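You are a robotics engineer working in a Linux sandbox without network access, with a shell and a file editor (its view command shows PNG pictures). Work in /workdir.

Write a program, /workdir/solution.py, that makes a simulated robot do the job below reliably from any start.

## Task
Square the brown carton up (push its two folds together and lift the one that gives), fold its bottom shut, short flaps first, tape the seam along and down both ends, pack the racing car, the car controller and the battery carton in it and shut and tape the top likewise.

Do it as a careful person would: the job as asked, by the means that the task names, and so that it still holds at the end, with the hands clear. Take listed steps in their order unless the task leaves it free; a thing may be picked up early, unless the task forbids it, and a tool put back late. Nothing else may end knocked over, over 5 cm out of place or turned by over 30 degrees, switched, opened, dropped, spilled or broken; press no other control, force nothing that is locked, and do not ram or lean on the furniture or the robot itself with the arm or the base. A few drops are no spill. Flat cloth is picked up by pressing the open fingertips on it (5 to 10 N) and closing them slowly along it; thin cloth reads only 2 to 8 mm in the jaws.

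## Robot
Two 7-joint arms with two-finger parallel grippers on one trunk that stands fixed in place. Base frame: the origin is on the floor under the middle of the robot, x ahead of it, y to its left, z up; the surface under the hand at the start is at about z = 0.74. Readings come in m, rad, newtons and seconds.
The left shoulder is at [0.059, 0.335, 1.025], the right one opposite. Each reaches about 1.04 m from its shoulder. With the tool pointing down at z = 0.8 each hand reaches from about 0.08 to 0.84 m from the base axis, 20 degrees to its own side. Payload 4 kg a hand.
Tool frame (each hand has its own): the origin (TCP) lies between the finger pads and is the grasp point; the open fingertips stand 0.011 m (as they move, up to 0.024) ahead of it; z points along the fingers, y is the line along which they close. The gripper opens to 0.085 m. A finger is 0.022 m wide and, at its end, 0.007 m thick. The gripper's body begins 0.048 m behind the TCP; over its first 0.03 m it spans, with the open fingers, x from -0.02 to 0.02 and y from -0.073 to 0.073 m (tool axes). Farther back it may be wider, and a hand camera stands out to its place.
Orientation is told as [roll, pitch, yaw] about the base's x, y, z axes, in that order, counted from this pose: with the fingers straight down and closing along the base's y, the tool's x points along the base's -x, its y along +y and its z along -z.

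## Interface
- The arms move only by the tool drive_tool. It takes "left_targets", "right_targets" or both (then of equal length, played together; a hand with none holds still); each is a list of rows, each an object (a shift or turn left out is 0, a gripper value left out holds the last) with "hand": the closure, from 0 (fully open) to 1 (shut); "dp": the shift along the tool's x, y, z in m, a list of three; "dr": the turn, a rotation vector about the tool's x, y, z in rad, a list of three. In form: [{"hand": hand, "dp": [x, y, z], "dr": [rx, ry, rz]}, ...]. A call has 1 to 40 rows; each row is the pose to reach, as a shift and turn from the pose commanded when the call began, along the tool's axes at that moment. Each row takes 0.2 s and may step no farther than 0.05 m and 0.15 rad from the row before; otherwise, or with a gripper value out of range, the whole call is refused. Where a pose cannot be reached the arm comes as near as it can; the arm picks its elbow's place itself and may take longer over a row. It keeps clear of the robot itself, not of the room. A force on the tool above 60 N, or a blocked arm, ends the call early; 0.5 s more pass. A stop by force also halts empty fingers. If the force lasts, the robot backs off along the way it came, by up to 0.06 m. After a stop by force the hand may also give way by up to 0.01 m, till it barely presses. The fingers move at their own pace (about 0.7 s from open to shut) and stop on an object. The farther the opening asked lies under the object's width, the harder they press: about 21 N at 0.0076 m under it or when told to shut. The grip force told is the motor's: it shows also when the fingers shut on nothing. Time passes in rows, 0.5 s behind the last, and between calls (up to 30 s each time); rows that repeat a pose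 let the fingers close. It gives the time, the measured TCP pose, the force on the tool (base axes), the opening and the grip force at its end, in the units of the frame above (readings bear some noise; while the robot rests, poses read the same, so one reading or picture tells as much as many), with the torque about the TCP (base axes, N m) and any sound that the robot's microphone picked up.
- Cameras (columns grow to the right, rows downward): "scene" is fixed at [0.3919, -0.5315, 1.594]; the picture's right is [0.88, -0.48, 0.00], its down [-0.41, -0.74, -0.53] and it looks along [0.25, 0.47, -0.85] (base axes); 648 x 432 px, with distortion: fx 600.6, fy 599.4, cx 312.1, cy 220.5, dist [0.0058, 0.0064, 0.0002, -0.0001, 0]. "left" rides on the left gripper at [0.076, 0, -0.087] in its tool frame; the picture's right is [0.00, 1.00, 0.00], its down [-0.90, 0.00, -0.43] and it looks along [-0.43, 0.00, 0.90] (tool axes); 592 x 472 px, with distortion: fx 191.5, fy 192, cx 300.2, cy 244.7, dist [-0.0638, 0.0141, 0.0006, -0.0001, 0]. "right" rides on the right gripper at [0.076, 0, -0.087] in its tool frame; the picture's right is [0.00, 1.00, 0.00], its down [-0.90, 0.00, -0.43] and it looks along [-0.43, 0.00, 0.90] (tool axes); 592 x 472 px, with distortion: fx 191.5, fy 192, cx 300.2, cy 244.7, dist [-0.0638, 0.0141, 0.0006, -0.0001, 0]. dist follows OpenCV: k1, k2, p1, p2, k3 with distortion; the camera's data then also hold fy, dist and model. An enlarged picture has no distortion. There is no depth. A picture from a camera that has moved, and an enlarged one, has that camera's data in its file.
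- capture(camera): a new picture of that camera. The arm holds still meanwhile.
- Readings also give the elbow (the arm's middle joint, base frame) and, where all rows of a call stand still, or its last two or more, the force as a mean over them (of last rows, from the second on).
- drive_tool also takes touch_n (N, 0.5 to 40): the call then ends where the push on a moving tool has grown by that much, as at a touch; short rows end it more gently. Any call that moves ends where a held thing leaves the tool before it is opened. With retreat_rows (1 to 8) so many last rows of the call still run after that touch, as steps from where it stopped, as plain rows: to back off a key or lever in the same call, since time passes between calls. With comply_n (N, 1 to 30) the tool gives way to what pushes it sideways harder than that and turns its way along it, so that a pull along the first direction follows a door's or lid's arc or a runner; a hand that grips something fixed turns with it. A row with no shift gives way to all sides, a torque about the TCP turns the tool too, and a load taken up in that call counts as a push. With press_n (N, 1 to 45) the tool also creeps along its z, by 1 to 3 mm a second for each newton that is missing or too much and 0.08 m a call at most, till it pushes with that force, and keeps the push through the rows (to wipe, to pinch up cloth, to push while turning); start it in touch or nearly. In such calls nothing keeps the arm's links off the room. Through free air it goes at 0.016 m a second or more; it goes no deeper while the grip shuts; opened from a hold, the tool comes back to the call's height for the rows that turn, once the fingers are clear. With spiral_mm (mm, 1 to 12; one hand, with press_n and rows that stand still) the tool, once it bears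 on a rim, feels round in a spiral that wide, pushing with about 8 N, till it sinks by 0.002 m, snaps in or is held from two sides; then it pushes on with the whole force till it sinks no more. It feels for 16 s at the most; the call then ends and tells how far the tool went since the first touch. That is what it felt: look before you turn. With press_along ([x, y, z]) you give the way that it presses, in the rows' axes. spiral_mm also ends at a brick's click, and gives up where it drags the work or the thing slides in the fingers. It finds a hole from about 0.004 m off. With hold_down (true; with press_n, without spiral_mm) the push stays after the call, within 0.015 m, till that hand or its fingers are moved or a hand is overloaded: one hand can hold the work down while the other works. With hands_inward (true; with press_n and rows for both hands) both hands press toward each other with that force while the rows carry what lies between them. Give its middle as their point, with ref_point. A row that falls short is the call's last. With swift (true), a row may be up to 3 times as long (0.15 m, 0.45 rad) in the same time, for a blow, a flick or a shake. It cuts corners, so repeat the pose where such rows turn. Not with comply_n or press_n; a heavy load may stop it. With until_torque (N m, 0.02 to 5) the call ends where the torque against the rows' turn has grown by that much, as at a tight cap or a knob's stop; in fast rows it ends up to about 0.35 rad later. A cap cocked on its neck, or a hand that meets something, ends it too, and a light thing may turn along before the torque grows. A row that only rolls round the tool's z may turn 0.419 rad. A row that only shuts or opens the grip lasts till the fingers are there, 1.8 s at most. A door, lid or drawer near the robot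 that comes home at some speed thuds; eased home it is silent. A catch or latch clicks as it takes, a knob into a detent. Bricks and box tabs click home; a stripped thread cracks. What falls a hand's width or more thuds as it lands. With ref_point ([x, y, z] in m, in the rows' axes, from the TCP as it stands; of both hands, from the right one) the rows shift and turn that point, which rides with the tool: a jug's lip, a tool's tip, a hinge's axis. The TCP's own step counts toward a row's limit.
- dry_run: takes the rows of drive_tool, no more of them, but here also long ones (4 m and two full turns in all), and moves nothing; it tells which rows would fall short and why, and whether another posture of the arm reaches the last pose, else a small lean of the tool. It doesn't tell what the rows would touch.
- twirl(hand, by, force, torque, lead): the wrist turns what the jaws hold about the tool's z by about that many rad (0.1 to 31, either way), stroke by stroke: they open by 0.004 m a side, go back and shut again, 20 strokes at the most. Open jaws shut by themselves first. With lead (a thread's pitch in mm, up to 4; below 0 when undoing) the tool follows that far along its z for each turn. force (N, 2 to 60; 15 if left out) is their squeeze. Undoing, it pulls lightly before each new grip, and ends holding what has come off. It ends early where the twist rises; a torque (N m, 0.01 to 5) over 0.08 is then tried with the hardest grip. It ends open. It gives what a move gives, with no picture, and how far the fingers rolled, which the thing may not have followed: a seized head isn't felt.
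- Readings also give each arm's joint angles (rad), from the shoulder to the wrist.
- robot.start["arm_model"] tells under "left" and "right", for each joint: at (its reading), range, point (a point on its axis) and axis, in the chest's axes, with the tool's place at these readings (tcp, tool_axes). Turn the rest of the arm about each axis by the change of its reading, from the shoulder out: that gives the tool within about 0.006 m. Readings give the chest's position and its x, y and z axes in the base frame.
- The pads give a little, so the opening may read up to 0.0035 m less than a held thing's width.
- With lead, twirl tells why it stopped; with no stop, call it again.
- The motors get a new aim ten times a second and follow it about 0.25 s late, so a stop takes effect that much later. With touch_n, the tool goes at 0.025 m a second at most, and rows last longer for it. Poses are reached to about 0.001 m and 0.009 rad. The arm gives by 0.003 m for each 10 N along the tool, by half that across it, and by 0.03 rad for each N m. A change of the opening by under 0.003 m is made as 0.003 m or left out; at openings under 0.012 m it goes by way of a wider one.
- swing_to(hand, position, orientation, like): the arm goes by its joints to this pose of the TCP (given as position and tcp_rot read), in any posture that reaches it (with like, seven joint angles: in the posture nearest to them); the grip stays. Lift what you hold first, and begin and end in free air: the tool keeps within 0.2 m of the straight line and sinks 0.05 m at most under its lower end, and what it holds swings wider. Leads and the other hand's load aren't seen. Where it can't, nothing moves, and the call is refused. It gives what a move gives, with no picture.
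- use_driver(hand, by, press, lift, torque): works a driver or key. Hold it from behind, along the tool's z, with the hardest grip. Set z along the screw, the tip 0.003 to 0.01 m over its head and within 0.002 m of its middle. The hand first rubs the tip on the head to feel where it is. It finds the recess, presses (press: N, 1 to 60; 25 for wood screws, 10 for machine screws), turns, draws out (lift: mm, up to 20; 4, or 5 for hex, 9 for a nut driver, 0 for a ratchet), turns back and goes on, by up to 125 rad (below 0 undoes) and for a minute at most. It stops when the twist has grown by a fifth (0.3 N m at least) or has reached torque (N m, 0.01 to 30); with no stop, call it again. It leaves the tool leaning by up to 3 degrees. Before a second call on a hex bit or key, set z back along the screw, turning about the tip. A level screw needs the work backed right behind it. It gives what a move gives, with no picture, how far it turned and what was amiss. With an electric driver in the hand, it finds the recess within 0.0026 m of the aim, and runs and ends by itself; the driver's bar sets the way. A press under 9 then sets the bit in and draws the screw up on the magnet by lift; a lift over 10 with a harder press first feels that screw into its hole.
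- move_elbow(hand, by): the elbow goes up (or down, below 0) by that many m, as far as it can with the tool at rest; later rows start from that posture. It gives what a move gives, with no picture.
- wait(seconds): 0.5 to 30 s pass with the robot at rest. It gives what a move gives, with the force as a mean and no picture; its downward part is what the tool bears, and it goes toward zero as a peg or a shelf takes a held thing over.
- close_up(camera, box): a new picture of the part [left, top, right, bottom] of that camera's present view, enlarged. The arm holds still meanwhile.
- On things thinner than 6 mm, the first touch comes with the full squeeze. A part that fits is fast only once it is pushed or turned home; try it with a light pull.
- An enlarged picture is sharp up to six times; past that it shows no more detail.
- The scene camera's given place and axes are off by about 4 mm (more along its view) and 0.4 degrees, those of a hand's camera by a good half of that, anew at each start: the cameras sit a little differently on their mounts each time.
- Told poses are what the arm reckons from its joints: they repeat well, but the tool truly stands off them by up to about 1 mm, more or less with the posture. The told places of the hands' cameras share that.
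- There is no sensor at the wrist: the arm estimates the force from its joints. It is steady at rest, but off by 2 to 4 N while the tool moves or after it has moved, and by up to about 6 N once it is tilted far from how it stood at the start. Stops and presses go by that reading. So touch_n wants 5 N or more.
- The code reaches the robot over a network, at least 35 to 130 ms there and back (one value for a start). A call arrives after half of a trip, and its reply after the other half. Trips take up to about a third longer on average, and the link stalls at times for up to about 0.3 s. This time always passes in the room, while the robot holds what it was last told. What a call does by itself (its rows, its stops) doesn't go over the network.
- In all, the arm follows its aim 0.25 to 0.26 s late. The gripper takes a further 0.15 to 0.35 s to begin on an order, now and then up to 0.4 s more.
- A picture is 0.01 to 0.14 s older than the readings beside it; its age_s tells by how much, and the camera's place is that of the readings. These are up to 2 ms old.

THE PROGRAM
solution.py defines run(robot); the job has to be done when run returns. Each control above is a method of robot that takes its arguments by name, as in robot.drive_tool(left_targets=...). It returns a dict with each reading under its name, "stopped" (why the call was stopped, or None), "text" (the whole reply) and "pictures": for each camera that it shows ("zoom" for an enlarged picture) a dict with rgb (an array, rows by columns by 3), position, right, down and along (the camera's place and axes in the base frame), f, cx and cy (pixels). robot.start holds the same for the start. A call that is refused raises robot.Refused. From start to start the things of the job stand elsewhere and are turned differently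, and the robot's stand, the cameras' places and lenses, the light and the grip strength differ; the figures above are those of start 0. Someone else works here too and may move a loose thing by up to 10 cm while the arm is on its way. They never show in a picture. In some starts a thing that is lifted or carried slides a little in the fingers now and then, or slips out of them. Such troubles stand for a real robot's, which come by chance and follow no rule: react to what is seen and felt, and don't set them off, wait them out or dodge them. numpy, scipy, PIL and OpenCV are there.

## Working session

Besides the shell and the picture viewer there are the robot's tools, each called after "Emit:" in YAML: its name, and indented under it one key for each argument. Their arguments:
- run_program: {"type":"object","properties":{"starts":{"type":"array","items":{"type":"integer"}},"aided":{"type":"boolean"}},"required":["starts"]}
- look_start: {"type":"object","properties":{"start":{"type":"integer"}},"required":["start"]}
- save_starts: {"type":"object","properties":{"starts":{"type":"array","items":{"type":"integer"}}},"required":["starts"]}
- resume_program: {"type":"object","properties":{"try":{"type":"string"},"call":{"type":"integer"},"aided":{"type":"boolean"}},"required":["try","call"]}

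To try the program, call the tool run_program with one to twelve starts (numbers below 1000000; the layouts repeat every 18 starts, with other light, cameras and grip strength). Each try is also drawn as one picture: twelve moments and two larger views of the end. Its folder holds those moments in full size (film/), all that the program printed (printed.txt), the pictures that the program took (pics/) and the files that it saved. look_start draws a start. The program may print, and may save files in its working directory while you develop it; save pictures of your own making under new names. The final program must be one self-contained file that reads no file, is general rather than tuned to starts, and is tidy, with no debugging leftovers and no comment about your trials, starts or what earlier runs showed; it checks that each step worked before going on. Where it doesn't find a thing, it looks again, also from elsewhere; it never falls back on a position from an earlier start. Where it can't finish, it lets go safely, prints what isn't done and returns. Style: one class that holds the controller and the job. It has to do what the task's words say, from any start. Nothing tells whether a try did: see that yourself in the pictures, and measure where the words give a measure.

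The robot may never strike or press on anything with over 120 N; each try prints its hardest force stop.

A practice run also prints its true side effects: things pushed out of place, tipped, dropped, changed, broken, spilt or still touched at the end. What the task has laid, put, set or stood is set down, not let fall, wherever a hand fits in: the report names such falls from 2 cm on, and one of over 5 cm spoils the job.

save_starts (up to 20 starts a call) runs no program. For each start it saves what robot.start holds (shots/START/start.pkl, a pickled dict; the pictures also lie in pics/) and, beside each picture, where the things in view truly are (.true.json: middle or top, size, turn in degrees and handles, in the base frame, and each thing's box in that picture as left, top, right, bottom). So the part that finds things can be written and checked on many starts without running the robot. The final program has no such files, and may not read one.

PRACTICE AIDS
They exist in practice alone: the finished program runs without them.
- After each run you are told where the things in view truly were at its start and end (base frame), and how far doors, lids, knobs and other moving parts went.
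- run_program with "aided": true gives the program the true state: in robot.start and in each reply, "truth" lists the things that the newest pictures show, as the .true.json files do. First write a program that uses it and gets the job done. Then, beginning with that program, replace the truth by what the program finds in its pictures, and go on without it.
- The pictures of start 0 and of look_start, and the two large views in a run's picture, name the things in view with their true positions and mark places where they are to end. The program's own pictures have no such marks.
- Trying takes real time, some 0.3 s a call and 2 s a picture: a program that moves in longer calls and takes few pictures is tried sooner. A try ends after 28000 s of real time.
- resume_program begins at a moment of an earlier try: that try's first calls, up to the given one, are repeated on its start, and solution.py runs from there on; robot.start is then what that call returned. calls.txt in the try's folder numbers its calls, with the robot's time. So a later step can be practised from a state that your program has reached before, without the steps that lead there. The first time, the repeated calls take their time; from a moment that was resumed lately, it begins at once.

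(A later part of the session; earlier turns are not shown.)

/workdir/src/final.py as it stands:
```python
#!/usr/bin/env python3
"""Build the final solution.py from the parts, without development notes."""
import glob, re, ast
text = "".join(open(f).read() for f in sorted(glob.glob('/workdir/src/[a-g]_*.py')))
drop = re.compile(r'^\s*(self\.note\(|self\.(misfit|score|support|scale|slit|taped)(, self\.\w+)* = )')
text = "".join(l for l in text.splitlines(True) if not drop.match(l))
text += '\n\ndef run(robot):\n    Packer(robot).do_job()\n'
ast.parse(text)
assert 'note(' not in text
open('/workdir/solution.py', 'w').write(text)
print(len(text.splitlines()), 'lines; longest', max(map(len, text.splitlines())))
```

```bash
cd /workdir; python3 src/final.py; wc solution.py; cat src/a_head.py src/b_arms.py
```

```text
1462 lines; longest 131
 1462  9313 77416 solution.py
"""Make up a carton, pack it and tape it shut with a two-armed robot.

Lengths are in metres and angles in degrees. A pose is (position, axes). The carton's own
axes are s (along the seam, away from the robot), l (to the left of that) and z (up).
"""
import math
import re
from functools import partial
from itertools import permutations, product

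import cv2
import numpy as np
from scipy.optimize import least_squares
from scipy.spatial.transform import Rotation

X, Y, Z = np.eye(3)
HANDS = ("left", "right")
TABLE = 0.74

# Gripper and arm
JAWS = 0.0853                   # full opening
FINGER = (0.011, 0.007)         # half width and thickness of a fingertip
WRIST = 0.3095                  # from the TCP back to the wrist
REACH = 0.70                    # from shoulder to wrist, with some to spare
ELBOW_ROOM = 0.36               # with the wrist nearer to the shoulder's axis, the arm turns over
EASY_JOINTS = [0.0, 0.3, 0.0, 1.5, 0.0, 1.4, 0.0]
CAMERA = np.array([0.076, 0.0, -0.087])

# Carton, from crease to crease
LONG, SHORT, DEEP, FLAP, BOARD = 0.24, 0.17, 0.101, 0.085, 0.0035
END = (LONG + BOARD) / 2                        # from its middle to the outside of an end wall
ON_FLAPS = TABLE + FLAP + DEEP / 2 + 0.0005     # height of the walls' middle, standing on open flaps
ON_BOTTOM = TABLE + DEEP / 2 + 0.002            # ... and on the taped bottom

# Its shapes on the way: the height of its top edges, and their length and width
SHAPES = {
    "flat": (TABLE + 0.009, (LONG + SHORT + 0.003, DEEP + 2 * FLAP)),
    "lying": (TABLE + SHORT + BOARD, (LONG + BOARD, DEEP + 2 * FLAP)),
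    "standing": (ON_FLAPS + DEEP / 2 + FLAP - 0.002, (LONG + BOARD, SHORT + BOARD)),
    "bottom up": (ON_FLAPS + (DEEP + BOARD) / 2, (LONG + BOARD, SHORT + BOARD)),
    "open": (ON_BOTTOM + DEEP / 2 + FLAP - 0.002, (LONG + BOARD, SHORT + BOARD)),
    "shut": (ON_BOTTOM + (DEEP + BOARD) / 2, (LONG + BOARD, SHORT + BOARD)),
}

# Where both arms can do the work: x, y and the heading of the carton's length
FLAT_PLACE = (0.47, -0.20, 90.0)
WORK_PLACE = (0.50, -0.14, 19.0)
PARKING = [(0.375, 0.49), (0.375, 0.40), (0.375, 0.31)]
GUN_STAND = (0.63, -0.53, 10.0)
GUN_REFUGE = (0.56, -0.53, 35.0)
GUN_TIPPING = (0.54, -0.47, 0.0)

# The points of the table that each hand looks at when it searches
LOOKOUTS = {
    "left": [(0.76, 0.08), (0.52, 0.08), (0.38, 0.40), (0.30, 0.05), (0.62, 0.35), (0.55, -0.22)],
    "right": [(0.60, -0.52), (0.42, -0.50), (0.76, -0.50), (0.72, -0.25), (0.70, 0.0), (0.36, -0.15)],
}

# Goods: length, width and height, and their place (s, l) in the carton
GOODS = {
    "racing car": dict(size=(0.122, 0.055, 0.036), slot=(0.038, 0.004)),
    "car controller": dict(size=(0.104, 0.038, 0.032), slot=(-0.028, 0.010)),
    "battery carton": dict(size=(0.060, 0.032, 0.053), slot=(-0.082, 0.0)),
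}

# Tape gun, lying on its side plate: x from handle to head, z up, origin in its middle
GUN_GRIP = np.array([-0.040, -0.0175, -0.003])
GUN_HEEL = np.array([0.1415, -0.062, -0.029])
GUN_ROLLER = np.array([0.1415, -0.050, 0.0])
GUN_HUB = np.array([0.037, 0.0095, 0.024])
CIRCLE = [(math.cos(k / 10), math.sin(k / 10)) for k in range(63)]
HUB_BODY = GUN_HUB + [(0.0365 * a, 0.0365 * b, 0) for a, b in CIRCLE]
HANDLE_BODY = np.array([(x, 0.011 * a - 0.0175, 0.0165 * b) for a, b in CIRCLE[::4] for x in (-0.150, -0.024)])
HANDLE_END = np.array([-0.152, -0.0175, 0.0])
GUN_HEIGHT, HANDLE_WIDTH = 0.029, 0.022
ROLLER_RADIUS = 0.012
GUN_HOLDS = {                   # by what it lies on: where to lift it from above, and its width there
    "plate": ((-0.040, -0.0175, 0.026), HANDLE_WIDTH),
    "hub": ((-0.058, -0.0175, 0.026), HANDLE_WIDTH),
    "edge": ((0.022, -0.0205, 0.075), 0.058),
}
GUN_SLANT = 16.0                # the pads hold more twist when they lie aslant on the handle


def sin(angle):
    return math.sin(math.radians(angle))


def cos(angle):
    return math.cos(math.radians(angle))


def wrap(angle, period=360.0):
    return (angle + period / 2) % period - period / 2


def unit(v):
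    return np.asarray(v, float) / np.linalg.norm(v)


def heading(angle):
    return np.array([cos(angle), sin(angle), 0.0])


def bearing(v):
    return math.degrees(math.atan2(v[1], v[0]))


def spin(axis, angle):
    return Rotation.from_rotvec(np.asarray(axis, float) * math.radians(angle)).as_matrix()


def axes(z, x):
    """Tool axes with the fingers along z and the camera on the side of x."""
    z = unit(z)
    x = unit(x - z * (x @ z))
    return np.column_stack([x, np.cross(z, x), z])


def leaning(toward, angle, camera):
    """Tool axes with the fingers down and the wrist leaning toward a level direction."""
    return axes(-cos(angle) * Z - sin(angle) * toward, camera)


def shifted(pose, by):
    return pose[0] + by, pose[1]


def good_body(size, boxy):
    """Corner points of a box, or of a rounded thing, with the given length, width and height."""
    corners = np.array(list(product((-0.5, 0.5), (-0.5, 0.5), (0, 1)))) * size
    return corners if boxy else np.vstack([corners * share for share in ((1, 0.6, 0.55), (0.85, 1, 0.6), (0.45, 0.6, 1))])


def gun_in_hand(slip):
    """The gun's origin and axes in the tool's frame, once its handle has slid and turned by slip."""
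    turn = (np.diag([1.0, -1.0, -1.0]) @ spin(Y, GUN_SLANT + slip[2])).T
    return -turn @ (GUN_GRIP - [slip[0], 0, slip[1]]), turn


def tip_length(opening):
    """How far the fingertips stand ahead of the TCP."""
    return 0.0242 - 0.057 * (1 - math.sqrt(1 - ((opening / 2 - 0.0045) / 0.057) ** 2))


def fingertip(point, tool, push, opening=0.0, finger=0):
    """The pose in which a fingertip touches a point of a surface that it pushes along push.

    With finger = +1 or -1 only the finger on that side of the tool's y axis counts.
    """
    side = np.clip(6 * push @ tool, -1, 1)
    if finger:
        across = finger * (opening + FINGER[1]) / 2 + side[1] * FINGER[1] / 2
    else:
        across = side[1] * (opening / 2 + FINGER[1])
    return point - tool @ np.array([side[0] * FINGER[0], across, tip_length(opening)]), tool


class Packer:
    """The controller of both arms and the job that they do."""

    def __init__(self, robot):
        self.robot = robot
        self.state = robot.start
        self.aim = {hand: self.pose(hand) for hand in HANDS}     # what the robot was last told
        self.goal = dict(self.aim)                               # what the job wants held
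        self.sounds = []
        self.arms = {hand: self.arm_model(hand) for hand in HANDS}
        self.mounts = {hand: np.zeros(6) for hand in HANDS}      # each camera's shift and turn on its mount
        self.table_tints = {}
        self.loads = {}                                          # by hand: name and width of what it carries
        self.places = {}                                         # by name: where a thing was last seen or put
        self.taken_at = None                                     # the pose in which a hand last took a thing
        self.misses = 0                                          # failed grasps in a row
        self.parked = []
        self.flaps_bent = False                                  # folding has begun, but has not been finished
        self.tape_laid = False                                   # a strip is laid, but not looked at yet
        self.gun_home = None
        self.gun_seat = None                                     # how the gun looked in the hand when taken
        self.gun_slip = np.zeros(3)

    # ------------------------------------------------------------------ readings and arm model

    def pose(self, hand):
        turn = Rotation.from_euler("xyz", self.state[hand + "_tcp_rot"]).as_matrix()
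        return np.array(self.state[hand + "_position"]), turn @ np.diag([-1.0, 1.0, -1.0])

    def force(self, hand):
        return np.array(self.state[hand + "_wrist_force"])

    def opening(self, hand):
        return self.state[hand + "_grip_width"]

    def joints(self, hand):
        return np.array(self.state[hand + "_joint angles"])

    def arm_model(self, hand):
        model = self.state["arm_model"][hand]
        chest, turn = np.array(self.state["chest position"]), np.array(self.state["chest axes"]).T
        axis = np.array([turn @ unit(a) for a in model["axis"]])
        tool = Rotation.from_matrix(turn @ np.array(model["tool_axes"]).T).as_matrix()
        return dict(at=np.array(model["at"]), range=np.array(model["range"]), axis=axis, tool=tool,
                    point=np.array(model["point"]) @ turn.T + chest, tcp=turn @ model["tcp"] + chest)

    def forward(self, hand, joints):
        """The tool's pose, and a point on each joint's axis with its direction."""
        arm = self.arms[hand]
        turns = Rotation.from_rotvec(arm["axis"] * (joints - arm["at"])[:, None]).as_matrix()
        turn, shift, points, directions = np.eye(3), np.zeros(3), [], []
        for point, axis, own in zip(arm["point"], arm["axis"], turns):
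            points.append(turn @ point + shift)
            directions.append(turn @ axis)
            shift = shift + turn @ (point - own @ point)
            turn = turn @ own
        return turn @ arm["tcp"] + shift, turn @ arm["tool"], np.array(points), np.array(directions)

    def inverse(self, hand, pose, joints):
        """Joint angles near the given ones for a pose, and by how much they miss it."""
        low, high = (self.arms[hand]["range"] + [0.04, -0.04]).T
        for count in range(30):
            position, tool, points, directions = self.forward(hand, joints)
            pull = -0.3 * (count < 2) * np.eye(7)[2] * joints   # keeps the elbow up
            error = np.r_[pose[0] - position, 0.3 * Rotation.from_matrix(pose[1] @ tool.T).as_rotvec()]
            miss = np.linalg.norm(error)
            if miss < 3e-4:
                break
            jacobian = np.vstack([np.cross(directions, position - points).T, 0.3 * directions.T])
            for _ in range(2):
                damped = jacobian @ jacobian.T + (1e-4 + 0.02 * miss ** 2) * np.eye(6)
                change = pull + jacobian.T @ np.linalg.solve(damped, error - jacobian @ pull)
                jacobian[:, ((joints <= low) & (change < 0)) | ((joints >= high) & (change > 0))] = 0
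            joints = np.clip(joints + change * 0.5 / max(0.5, np.abs(change).max()), low, high)
        return joints, miss

    def shortfall(self, hand, poses, joints=None):
        """The worst miss along a row of poses, and the joint angles at its end."""
        joints, worst = self.joints(hand) if joints is None else joints, 0.0
        for pose in poses:
            joints, miss = self.inverse(hand, pose, joints)
            worst = max(worst, miss)
        return worst, joints

    def wrist(self, hand, pose):
        """The way from the shoulder to the wrist."""
        return pose[0] - WRIST * pose[1][:, 2] - self.arms[hand]["point"][1]

    def within_reach(self, hand, place, camera, least=0.0):
        """The pose place(tool axes) with the wrist leaning to or from its shoulder as far as the arm needs."""
        toward = unit((self.arms[hand]["point"][1] - place(axes(-Z, camera))[0]) * [1, 1, 0])
        for angle in sorted(range(-30, 46, 3), key=lambda angle: abs(angle - least)):
            pose = place(leaning(toward, angle, camera))
            wrist = self.wrist(hand, pose)
            if np.linalg.norm(wrist) < REACH and np.linalg.norm(wrist[:2]) > ELBOW_ROOM:
                break
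        return pose

    def raised(self, hand, pose, by):
        """A pose higher up, with the wrist leaning to its shoulder if the arm needs that."""
        axis = unit(np.cross(Z, self.arms[hand]["point"][1] - pose[0]))
        for angle in range(0, 46, 3):
            above = pose[0] + by * Z, spin(axis, angle) @ pose[1]
            if np.linalg.norm(self.wrist(hand, above)) < REACH + 0.02:
                break
        return above

    # ------------------------------------------------------------------ moving

    @staticmethod
    def between(start, end, share):
        turn = Rotation.from_matrix(start[1].T @ end[1]).as_rotvec()
        return start[0] + share * (end[0] - start[0]), start[1] @ Rotation.from_rotvec(share * turn).as_matrix()

    @staticmethod
    def rows_needed(start, end, step, turn=0.135):
        angle = Rotation.from_matrix(start[1].T @ end[1]).magnitude()
        return max(1, math.ceil(np.linalg.norm(end[0] - start[0]) / step), math.ceil(angle / turn))

    def move(self, left=None, right=None, step=0.04, jaws=None, **options):
        """Drive through poses (one or a list for each hand) and return why it ended early, or None.

        jaws gives openings by hand. A hand without poses keeps its goal, and with it its push.
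        The robot also reports a held thing gone when open fingers leave what they pressed on,
        so a loss is judged by the opening.
        """
        paths = {hand: path if isinstance(path, list) else [self.goal[hand] if path is None else path]
                 for hand, path in zip(HANDS, (left, right))}
        ways = [{hand: path[min(i, len(path) - 1)] for hand, path in paths.items()}
                for i in range(max(map(len, paths.values())))]
        while ways:
            rows, last = [], self.aim
            for way in ways:
                count = max(self.rows_needed(last[hand], way[hand], step) for hand in HANDS)
                rows += [{hand: self.between(last[hand], way[hand], (k + 1) / count) for hand in HANDS}
                         for k in range(count)]
                last = way
            stop = self.drive(rows[:40], jaws or {}, options)
            done = 40
            for hand, (name, width) in list(self.loads.items()):
                if self.opening(hand) < 0.6 * width:
                    del self.loads[hand]
                    self.places[name] = (*self.pose(hand)[0][:2], 0)
                    stop = f"the {name} slipped out of the fingers"
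            if stop:
                if "held thing" not in stop:
                    self.goal = dict(self.aim)
                    return stop
                done = min(int(re.search(r"row (\d+)", stop).group(1)), len(rows) - 1)
            ways = rows[done:]
        self.goal = dict(self.aim)
        return None

    def drive(self, rows, jaws, options):
        targets = {}
        for hand in HANDS:
            position, tool = self.aim[hand]
            grip = {"hand": float(np.clip(1 - jaws[hand] / JAWS, 0, 1))} if hand in jaws else {}
            own = [dict(grip, dp=(tool.T @ (row[hand][0] - position)).round(6).tolist(),
                        dr=Rotation.from_matrix(tool.T @ row[hand][1]).as_rotvec().round(6).tolist())
                   for row in rows]
            if grip or any(any(row["dp"] + row["dr"]) for row in own):
                targets[hand + "_targets"] = own
        if not targets:
            return None
        self.state = self.robot.drive_tool(**targets, **options)
        lines = self.state["text"].split("\n")
        self.sounds += [line for line in lines if line.startswith("heard")]
        stop = self.state["stopped"] or next((line for line in lines if "out of reach" in line), None)
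        self.aim = {hand: self.pose(hand) for hand in HANDS} if stop else rows[-1]
        return stop

    def go(self, left=None, right=None, **options):
        """A move that has to get to its end."""
        stop = self.move(left, right, **options)
        if stop:
            raise RuntimeError("a move ended early: " + stop)

    def wait(self, seconds):
        self.state = self.robot.wait(seconds=seconds)

    def grip(self, hand, opening):
        self.go(jaws={hand: opening})

    def lift(self, hand, by, **options):
        self.go(**{hand: shifted(self.goal[hand], by * Z)}, **options)

    def lower(self, left=None, right=None, step=0.02):
        """Come down close beside something, and end at an unexpected touch."""
        self.go(left, right, step=step, touch_n=12)

    def squeeze(self, across, least):
        """Make sure that the carton pushes the hands apart."""
        self.note("squeeze")
        if (self.force("left") - self.force("right")) @ across < 2 * least:
            raise RuntimeError("the carton is not between the hands")

    @staticmethod
    def sweep(start, end, count=None, long_way=False):
        """Poses that swing the fingers the shortest way and roll about them the short or long way."""
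        axis = np.cross(start[1][:, 2], end[1][:, 2])
        swing = math.degrees(math.atan2(np.linalg.norm(axis), start[1][:, 2] @ end[1][:, 2]))
        axis = axis / max(np.linalg.norm(axis), 1e-9)
        roll = bearing(((spin(axis, swing) @ start[1]).T @ end[1])[:, 0])
        roll -= math.copysign(360, roll) * long_way
        count = count or 1 + int(max(np.linalg.norm(end[0] - start[0]) / 0.039, math.hypot(swing, roll) / 7.5))
        return [(start[0] + share * (end[0] - start[0]), spin(axis, swing * share) @ start[1] @ spin(Z, roll * share))
                for share in np.arange(1, count + 1) / count]

    def route(self, hand, end, start=None, joints=None):
        """Cost, roll direction and last joint angles of the better way to a pose."""
        start, choices = start or self.goal[hand], []
        for long_way in (False, True):
            count = len(self.sweep(start, end, None, long_way)) // 4 + 1
            miss, last = self.shortfall(hand, self.sweep(start, end, count, long_way), joints)
            choices.append((100 * max(miss - 0.001, 0) + max(abs(last[6]) - 2.7, 0) + 0.02 * long_way, long_way, last))
            if choices[0][0] < 0.02:
                break
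        return min(choices, key=lambda choice: choice[0])

    def travel(self, left=None, right=None, **options):
        """Go through free air, rolling each wrist the way that its joint allows."""
        ends = {hand: end for hand, end in zip(HANDS, (left, right)) if end is not None}
        long_way = {hand: self.route(hand, end)[1] for hand, end in ends.items()}
        count = max(len(self.sweep(self.goal[hand], end, None, long_way[hand])) for hand, end in ends.items())
        return self.move(**{hand: self.sweep(self.goal[hand], end, count, long_way[hand])
                            for hand, end in ends.items()}, **options)

    def reach(self, left=None, right=None, **options):
        """A travel that has to get to its end."""
        stop = self.travel(left, right, **options)
        if stop:
            raise RuntimeError("a move ended early: " + stop)

    def aside(self, hand):
        """The pose in which a hand waits clear of the work."""
        if hand == "left":
            return np.array([0.46, 0.24, 1.06]), axes(-Z, heading(330))
        return np.array([0.46, -0.48, 1.08]), axes(-Z, heading(0))

    def retire(self, *hands):
        """Take hands aside, and unwind an arm whose shoulder or wrist is turning over."""
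        self.reach(**{hand: self.aside(hand) for hand in hands})
        for hand in hands:
            if abs(self.joints(hand)[0]) > 1.1 or self.joints(hand)[5] < 0:
                self.state = self.robot.swing_to(hand=hand, position=self.state[hand + "_position"],
                                                 orientation=self.state[hand + "_tcp_rot"], like=EASY_JOINTS)
                self.aim[hand] = self.goal[hand] = self.pose(hand)

    def withdraw(self, hand):
        self.lift(hand, max(1.03 - self.goal[hand][0][2], 0))
        self.retire(hand)

    def view(self, hand, point, distance, camera):
        """The pose from which a hand's camera sees a point straight along the fingers."""
        return self.within_reach(hand, lambda tool: (point - tool @ (CAMERA + distance * Z), tool), camera)
```

```bash
cd /workdir; cat src/d_carton.py src/g_job.py
```

```text
    # ------------------------------------------------------------------ setting the carton up

    @staticmethod
    def frame(place, height):
        """The middle of a carton at a place (x, y, heading), and its s and l axes."""
        return np.array([place[0], place[1], height]), heading(place[2]), heading(place[2] + 90)

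    @staticmethod
    def near(place, other, distance, angle, period=180.0):
        return math.dist(place[:2], other[:2]) < distance and abs(wrap(place[2] - other[2], period)) < angle

    def slide_flat(self, place):
        """Press two fingertips on the flat carton and slide it toward the place where it is opened."""
        turn = float(np.clip(wrap(FLAT_PLACE[2] - place[2]), -105, 105))
        start, end = np.array([*place[:2], TABLE + 2 * BOARD]), np.array([*FLAT_PLACE[:2], TABLE + 2 * BOARD])

        def touch(hand, share, height):
            side = 1 if hand == "left" else -1
            point = start + min(1, 2 * share) * (end - start) + height * Z
            point = point + side * 0.112 * heading(90 + turn * (np.clip(1.5 * share - 0.5, 0, 1) - 0.5))
            return fingertip(point, tools[hand], -Z)

        tools = {"left": axes(-Z, Y), "right": axes(-Z, X)}
        for hand in HANDS:
            spot = touch(hand, 0, 0)[0] - tip_length(0) * Z
            tools[hand] = self.within_reach(hand, lambda tool: fingertip(spot + 0.05 * Z, tool, -Z),
                                            tools[hand][:, 0], 12 * (hand == "left"))[1]
        self.reach(*[touch(hand, 0, 0.05) for hand in HANDS], jaws={"left": 0, "right": 0})
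        self.go(*[touch(hand, 0, -0.004) for hand in HANDS], step=0.012)
        self.go(*[[touch(hand, share, -0.004) for share in np.linspace(0, 1, 25)] for hand in HANDS], step=0.02)
        self.go(*[touch(hand, 1, 0.03) for hand in HANDS], step=0.012)
        self.go(*[touch(hand, 1, 0.15) for hand in HANDS])

    def square_up(self, place):
        """Push the two folds together, lift the one that gives, and bend the sleeve past square."""
        middle, s, l = self.frame(place, TABLE)
        crease = middle - (LONG - SHORT) / 2 * s + BOARD * Z

        def backstop(angle, squeeze, rise=0.0):
            lean = np.interp(angle, [20, 70], [0, 30])
            height = 0.001 + 0.022 * sin(lean)
            along = (LONG + SHORT) / 2 - squeeze + BOARD * sin(angle) - (height - 0.001) * cos(angle) / sin(angle)
            tool = leaning(s, lean, s)
            return middle + along * s + (height + rise) * Z + tool @ [FINGER[0], 0, -tip_length(0.06)], tool

        def lifter(angle, squeeze, press=-0.005, rise=0.0):
            lean = np.interp(angle, [30, 60, 90, 150], [12, 15, 15, 8])
            tool = leaning(-s, lean, -l)
            fold = crease + SHORT * (sin(angle) * Z - cos(angle) * s)
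            edge = fold - BOARD * (sin(angle) * s + cos(angle) * Z)
            drop = edge[2] - max(fold[2] + BOARD - JAWS * sin(lean) - press, TABLE + 0.003)
            point = edge - drop * Z + (drop * min(sin(lean) / cos(lean), cos(angle) / sin(angle)) + squeeze) * s
            return point + JAWS / 2 * (cos(lean) * s + sin(lean) * Z) - tip_length(JAWS) * tool[:, 2] + rise * Z, tool

        self.reach(backstop(2, -0.014, 0.08), lifter(2, -0.014, 0, 0.08), jaws={"left": 0.06, "right": JAWS})
        self.go(backstop(2, -0.014, 0.025), lifter(2, -0.014, 0, 0.025))
        self.lower(backstop(2, -0.014), lifter(2, -0.014, 0), 0.01)
        self.go(backstop(2, 0.027), lifter(2, 0.027), step=0.008)
        self.squeeze(s, 20)
        angles = np.arange(4.5, 92, 2.5)
        squeezes = np.interp(angles, [7, 20, 40, 70, 90], [0.027, 0.008, 0.003, 0.001, 0])
        self.go(list(map(backstop, angles, squeezes)), list(map(lifter, angles, squeezes)))
        self.go(right=lifter(90, 0, 0.004))
        self.go(left=[shifted(self.goal["left"], 0.04 * s + 0.02 * Z), shifted(self.goal["left"], 0.12 * s + 0.2 * Z)],
                jaws={"left": JAWS})
        self.go(right=[lifter(angle, 0, 0.003) for angle in np.arange(92.5, 133, 2.5)])
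        self.wait(9)    # the creases take their set
        self.go(right=shifted(self.goal["right"], 0.096 * Z - 0.024 * s), step=0.005)
        self.go(right=shifted(self.goal["right"], 0.06 * Z - 0.1 * s))

    def stand_up(self, place):
        """Squeeze the lying sleeve between its short walls and stand it on its top flaps."""
        middle, s, l = self.frame(place, TABLE + (SHORT + BOARD) / 2)
        there = np.array([WORK_PLACE[0], WORK_PLACE[1], ON_FLAPS]) - middle

        def hands(gap, shift, angle=0):
            poses = []
            for side in (1, -1):
                tool = axes(-side * cos(18) * s - sin(18) * l, -l)
                point, _ = fingertip(0.028 * Z + side * (LONG / 2 + BOARD + gap) * s, tool, -side * s, 0.06)
                poses.append((middle + shift + spin(s, angle) @ point, spin(s, angle) @ tool))
            return poses

        self.reach(*hands(0.06, 0.16 * Z), jaws={"left": 0.06, "right": 0.06})
        self.lower(*hands(0.035, 0 * Z))
        self.go(*hands(-0.012, 0 * Z), step=0.007)
        self.squeeze(s, 9)
        self.go(*hands(-0.012, 0.09 * Z), step=0.02)
        ways = [hands(-0.012, 0.09 * Z + share * (there - 0.048 * Z), 90 * share) for share in np.linspace(0, 1, 19)]
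        self.go(*map(list, zip(*ways)))
        self.go(*hands(-0.012, there + 0.001 * Z, 90), step=0.008)
        self.go(*hands(0.03, there, 90), step=0.007)
        self.go(*hands(0.09, there + 0.17 * Z, 90))

    def drag_by_flap(self, place, height):
        """Pinch the upright long flap on the left and take the open carton to the work place."""
        turn = wrap(WORK_PLACE[2] - place[2] + 20, 180) - 20
        start = np.array([place[0], place[1], WORK_PLACE[2] - turn])

        def pinch(share, rise=0.0):
            middle, s, l = self.frame(start + share * (WORK_PLACE - start), height)
            return middle + (SHORT + BOARD) / 2 * l + (DEEP / 2 + FLAP - 0.012 + rise) * Z, axes(-Z, s)

        self.reach(pinch(0, 0.06), self.aside("right"), jaws={"left": 0.05})
        self.lower(pinch(0))
        self.grip("left", 0)
        self.note("pinch")
        self.go([pinch(share) for share in np.linspace(0, 1, 2 + int(abs(turn) / 4))], step=0.015)
        self.grip("left", 0.04)
        self.lift("left", 0.06)

    def turn_over(self, place):
        """Squeeze the carton between its long walls and turn its taped bottom down."""
        def hands(gap, height, angle, at):
            middle, s, l = self.frame(at, height)
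            poses = []
            for side in (1, -1):
                camera = spin(l, -angle) @ -Z
                slant = 24 * cos(angle)
                tool = axes(-side * cos(slant) * l + sin(slant) * camera, camera)
                point = middle + side * (SHORT / 2 + BOARD / 2 + gap) * l
                rolled = FINGER[0] * (abs(sin(slant)) * side * l + (cos(slant) - 1) * np.sign(slant) * camera)
                poses.append((point + rolled - tip_length(0.06) * tool[:, 2], tool))
            return poses

        place, high = np.array(place), TABLE + 0.205
        self.reach(*hands(0.08, ON_FLAPS + 0.12, 0, place), jaws={"left": 0.06, "right": 0.06})
        self.lower(*hands(0.03, ON_FLAPS, 0, place))
        self.go(*hands(-0.012, ON_FLAPS, 0, place), step=0.007)
        self.squeeze(heading(place[2] + 90), 9)
        self.go(*hands(-0.012, high, 0, place), step=0.02)
        ways = [hands(-0.012, high, 180 * share, place + share * (WORK_PLACE - place)) for share in np.linspace(0, 1, 31)]
        self.go(*map(list, zip(*ways)))
        self.go(*hands(-0.012, ON_BOTTOM + 0.02, 180, WORK_PLACE), step=0.025)
        self.go(*hands(-0.012, ON_BOTTOM - 0.001, 180, WORK_PLACE), step=0.006)
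        self.go(*hands(0.03, ON_BOTTOM, 180, WORK_PLACE), step=0.007)
        self.go(*hands(0.10, ON_BOTTOM + 0.2, 180, WORK_PLACE))

    # ------------------------------------------------------------------ folding

    @staticmethod
    def on_flap(hinge, inward, radius, angle, tool, clear=0.0, opening=0.0):
        """The pose of a fingertip on the outside of a flap that is folded in by an angle.

        Open fingers straddle the flap, and the outer one pushes it.
        """
        push = cos(angle) * inward - sin(angle) * Z
        point = hinge + radius * (sin(angle) * inward + cos(angle) * Z) - (BOARD / 2 + clear) * push
        return fingertip(point, tool, push, opening, -np.sign(inward @ tool[:, 1]) if opening else 0)

    def presses(self, hand):
        self.note("presses")
        if self.force(hand)[2] < 6:
            raise RuntimeError(f"the {hand} hand does not bear on the flaps")

    def hold_flaps(self, place, height):
        """Press the long flaps down with the left hand, a finger on each."""
        middle, s, _ = self.frame(place, height + (DEEP + BOARD) / 2)
        pose = fingertip(middle - 0.06 * s - 0.013 * Z, leaning(-s, 20, -s), -Z, 0.05)
        if np.linalg.norm(self.goal["left"][0] - pose[0]) > 0.035:
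            self.lift("left", max(pose[0][2] + 0.1 - self.goal["left"][0][2], 0))
            self.reach(shifted(pose, 0.1 * Z), jaws={"left": 0.07})
            self.go(shifted(pose, 0.02 * Z), step=0.01)
        self.lift("left", pose[0][2] - self.goal["left"][0][2], step=0.004)
        self.presses("left")

    def fold_flaps(self, place, height):
        """Fold the short flaps, then the long ones. The left hand ends holding them down.

        The open left hand holds both short flaps level till the first long flap lies on them.
        A fingertip that bears on that flap's edge and slides on toward its crease presses
        the carton down instead of away.
        """
        middle, s, l = self.frame(place, height)
        short_level, long_level = middle + (DEEP / 2 - BOARD) * Z, middle + DEEP / 2 * Z

        def far(angle, clear=0.0):
            tool = leaning(l, np.interp(angle, [0, 60], [11, 6]), -l)
            return self.on_flap(short_level + LONG / 2 * s + 0.024 * l, -s, 0.071, angle, tool, clear, JAWS)

        def near(angle, clear=0.0):
            angle = np.interp(angle, [-4, 25, 55, 75], [-4, 25, 73, 93])
            radius = np.interp(angle, [30, 90], [0.069, 0.042])
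            tool = leaning(-s, np.interp(angle, [0, 90], [20, 28]), heading(place[2] - 130))
            return self.on_flap(short_level - LONG / 2 * s + 0.005 * l, s, radius, angle, tool, clear)

        def right(angle, clear=0.0):
            radius = np.interp(angle, [-4, 12, 32, 55, 90], [0.094, 0.0885, 0.081, 0.044, 0.040])
            return self.on_flap(long_level - (SHORT / 2 - 0.004) * l + 0.05 * s, l, radius, angle, leaning(-l, 45, -l), clear)

        def left(angle, clear=0.0):
            radius = np.interp(angle, [0, 60], [0.076, 0.0565])
            return self.on_flap(long_level + SHORT / 2 * l - 0.06 * s, -l, radius, angle, leaning(-s, 20, -s), clear, 0.05)

        angles = np.linspace(-4, 90, 21)
        self.reach(shifted(far(0, 0.025), 0.04 * Z), shifted(near(0, 0.025), 0.06 * Z), jaws={"left": JAWS, "right": 0})
        self.lower(far(0, 0.02), near(0, 0.02))
        self.go([far(angle) for angle in angles], [near(angle) for angle in angles])
        self.go(far(90, -0.003))
        self.go(right=[shifted(self.goal["right"], 0.04 * Z - 0.015 * s), shifted(self.goal["right"], 0.13 * Z - 0.03 * s)])
        self.go(right=[shifted(right(0, 0.05), 0.05 * Z - 0.08 * s), right(-4, 0.025)])
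        self.go(right=[right(angle) for angle in angles] + [right(90, -0.005), right(90, -0.009)])
        self.note("r90")
        self.lift("left", 0.13)
        self.presses("right")
        self.reach(shifted(left(0, 0.028), 0.04 * Z), jaws={"left": 0.05})
        self.go(left(0, 0.025), step=0.025)
        self.go([left(angle) for angle in angles])
        self.hold_flaps(place, height)
        self.go(right=[shifted(self.goal["right"], 0.02 * Z), shifted(self.goal["right"], 0.1 * Z - 0.08 * l)])

    # ------------------------------------------------------------------ the job

    def clear_goods(self):
        """Move the goods to the left, the nearest one first and farthest."""
        if not self.places:
            self.survey()
        waiting = {name: self.places[name] or self.find(name) for name in GOODS if name not in self.parked}
        for name in sorted(waiting, key=waiting.get):
            self.park(name, PARKING[len(self.parked)])
            self.parked.append(name)
        self.retire("left")

    def open_carton(self):
        place = self.look_for_carton("flat", self.places.setdefault("carton", (0.53, -0.24, 45)), 90)
        if place is None:
            self.find_carton("lying")
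            return
        for _ in range(4):
            if self.near(place, FLAT_PLACE, 0.025, 8, 360):
                break
            self.slide_flat(place)
            self.places["carton"] = FLAT_PLACE
            place = self.find_carton("flat", spread=50)
        else:
            raise RuntimeError("the flat carton does not slide")
        self.square_up(place)
        self.places["carton"] = (*(place[:2] + SHORT / 2 * heading(place[2])[:2]), place[2])
        self.find_carton("lying")

    def stand_carton(self):
        place = self.look_for_carton("lying", self.places["carton"])
        if place:
            self.stand_up(place)
            self.places["carton"] = (*WORK_PLACE[:2], place[2])
        self.retire(*HANDS)
        self.find_carton("standing")

    def bring_carton(self, height, shape):
        for _ in range(5):
            place = self.find_carton(shape)
            if self.near(place, WORK_PLACE, 0.01, 3):
                return
            self.drag_by_flap(place, height)
            self.retire("left")
            self.places["carton"] = WORK_PLACE
        raise RuntimeError("the carton does not come to the work place")

    def fold(self, height, before, after):
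        if not self.flaps_bent:
            self.bring_carton(height, before)
        self.flaps_bent = True
        self.fold_flaps(self.places["carton"], height)
        self.retire("right")
        self.find_carton(after, held=True)
        self.flaps_bent = False

    def tape(self, height, shape):
        top = height + (DEEP + BOARD) / 2
        astray = self.gun_home not in (None, self.places["tape gun"])
        if astray:
            self.withdraw("left")
            self.recover_gun()
        if not self.tape_laid:
            self.hold_flaps(self.places["carton"], height)
            seam = self.frame(self.find_carton(shape, held=True), top)
            self.take_gun()
            self.tape_far_wall(seam)
            self.tape_top(seam)
            self.tape_near_wall(seam)
            self.return_gun()
        elif astray:
            self.take_gun()
            self.return_gun()
        self.withdraw("left")
        self.tape_laid = False
        if not self.is_taped(self.frame(self.find_carton(shape), top)):
            raise RuntimeError("the tape does not cover the seam and both ends")

    def turn(self):
        place = self.look_for_carton("bottom up", self.places["carton"])
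        if place:
            self.turn_over(place)
            self.places["carton"] = WORK_PLACE
        self.retire(*HANDS)
        self.find_carton("open")

    def fill(self):
        """Pack the goods one by one till all of them show in the carton."""
        for _ in range(len(GOODS) + 2):
            carton = self.find_carton("open")
            inside = self.goods_inside(carton)
            missing = [name for name in GOODS if name not in inside]
            if not missing:
                return
            self.retire("right")
            if self.misses:
                self.park(missing[0], PARKING[self.parked.index(missing[0])])
            self.pack(missing[0], carton)
        raise RuntimeError("not all the goods show in the carton")

    def let_go(self, hands):
        """Set down what the hands carry and draw them back clear of the work."""
        for hand in hands:
            try:
                if hand == "right" and hand in self.loads:
                    self.lift(hand, max(ON_FLAPS + 0.26 - self.goal[hand][0][2], 0))
                    self.return_gun()
                elif hand in self.loads:
                    self.put_back()
            except RuntimeError as trouble:
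                print("While letting go:", trouble)
            if self.loads.pop(hand, None):
                self.move(**{hand: shifted(self.goal[hand], (TABLE - self.goal[hand][0][2]) * Z)}, step=0.01, touch_n=8)
        self.move(jaws={hand: min(self.opening(hand) + 0.02, JAWS) for hand in hands})
        self.move(**{hand: shifted(self.goal[hand], -0.03 * self.goal[hand][1][:, 2]) for hand in hands}, step=0.01)
        self.move(**{hand: self.raised(hand, self.goal[hand], max(1.08 - self.goal[hand][0][2], 0)) for hand in hands})
        try:
            self.retire(*hands)
        except (RuntimeError, self.robot.Refused) as trouble:
            print("While drawing back:", trouble)

    def attempt(self, step, tries, hands=HANDS):
        """Do a step, letting go with some hands and beginning it anew where it goes wrong."""
        for _ in range(tries):
            try:
                step()
                return True
            except (RuntimeError, self.robot.Refused) as trouble:
                print("Trouble:", trouble)
                self.let_go(hands)
        return False

    def steps(self):
        return [
            ("clear the work place", self.clear_goods, 10),
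            ("square the carton up", self.open_carton, 4),
            ("stand it on end", self.stand_carton, 3),
            ("fold its bottom", partial(self.fold, ON_FLAPS, "standing", "bottom up"), 3),
            ("tape its bottom", partial(self.tape, ON_FLAPS, "bottom up"), 6, ["right"]),
            ("turn it over", self.turn, 3),
            ("pack the goods", self.fill, 10),
            ("fold its top", partial(self.fold, ON_BOTTOM, "open", "shut"), 3),
            ("tape its top", partial(self.tape, ON_BOTTOM, "shut"), 6, ["right"]),
        ]

    def do_job(self):
        steps = self.steps()
        while steps and self.attempt(*steps[0][1:]):
            del steps[0]
        self.let_go(HANDS)
        print("Not done: " + ", ".join(step[0] for step in steps) if steps else "The carton is packed and taped.")
```

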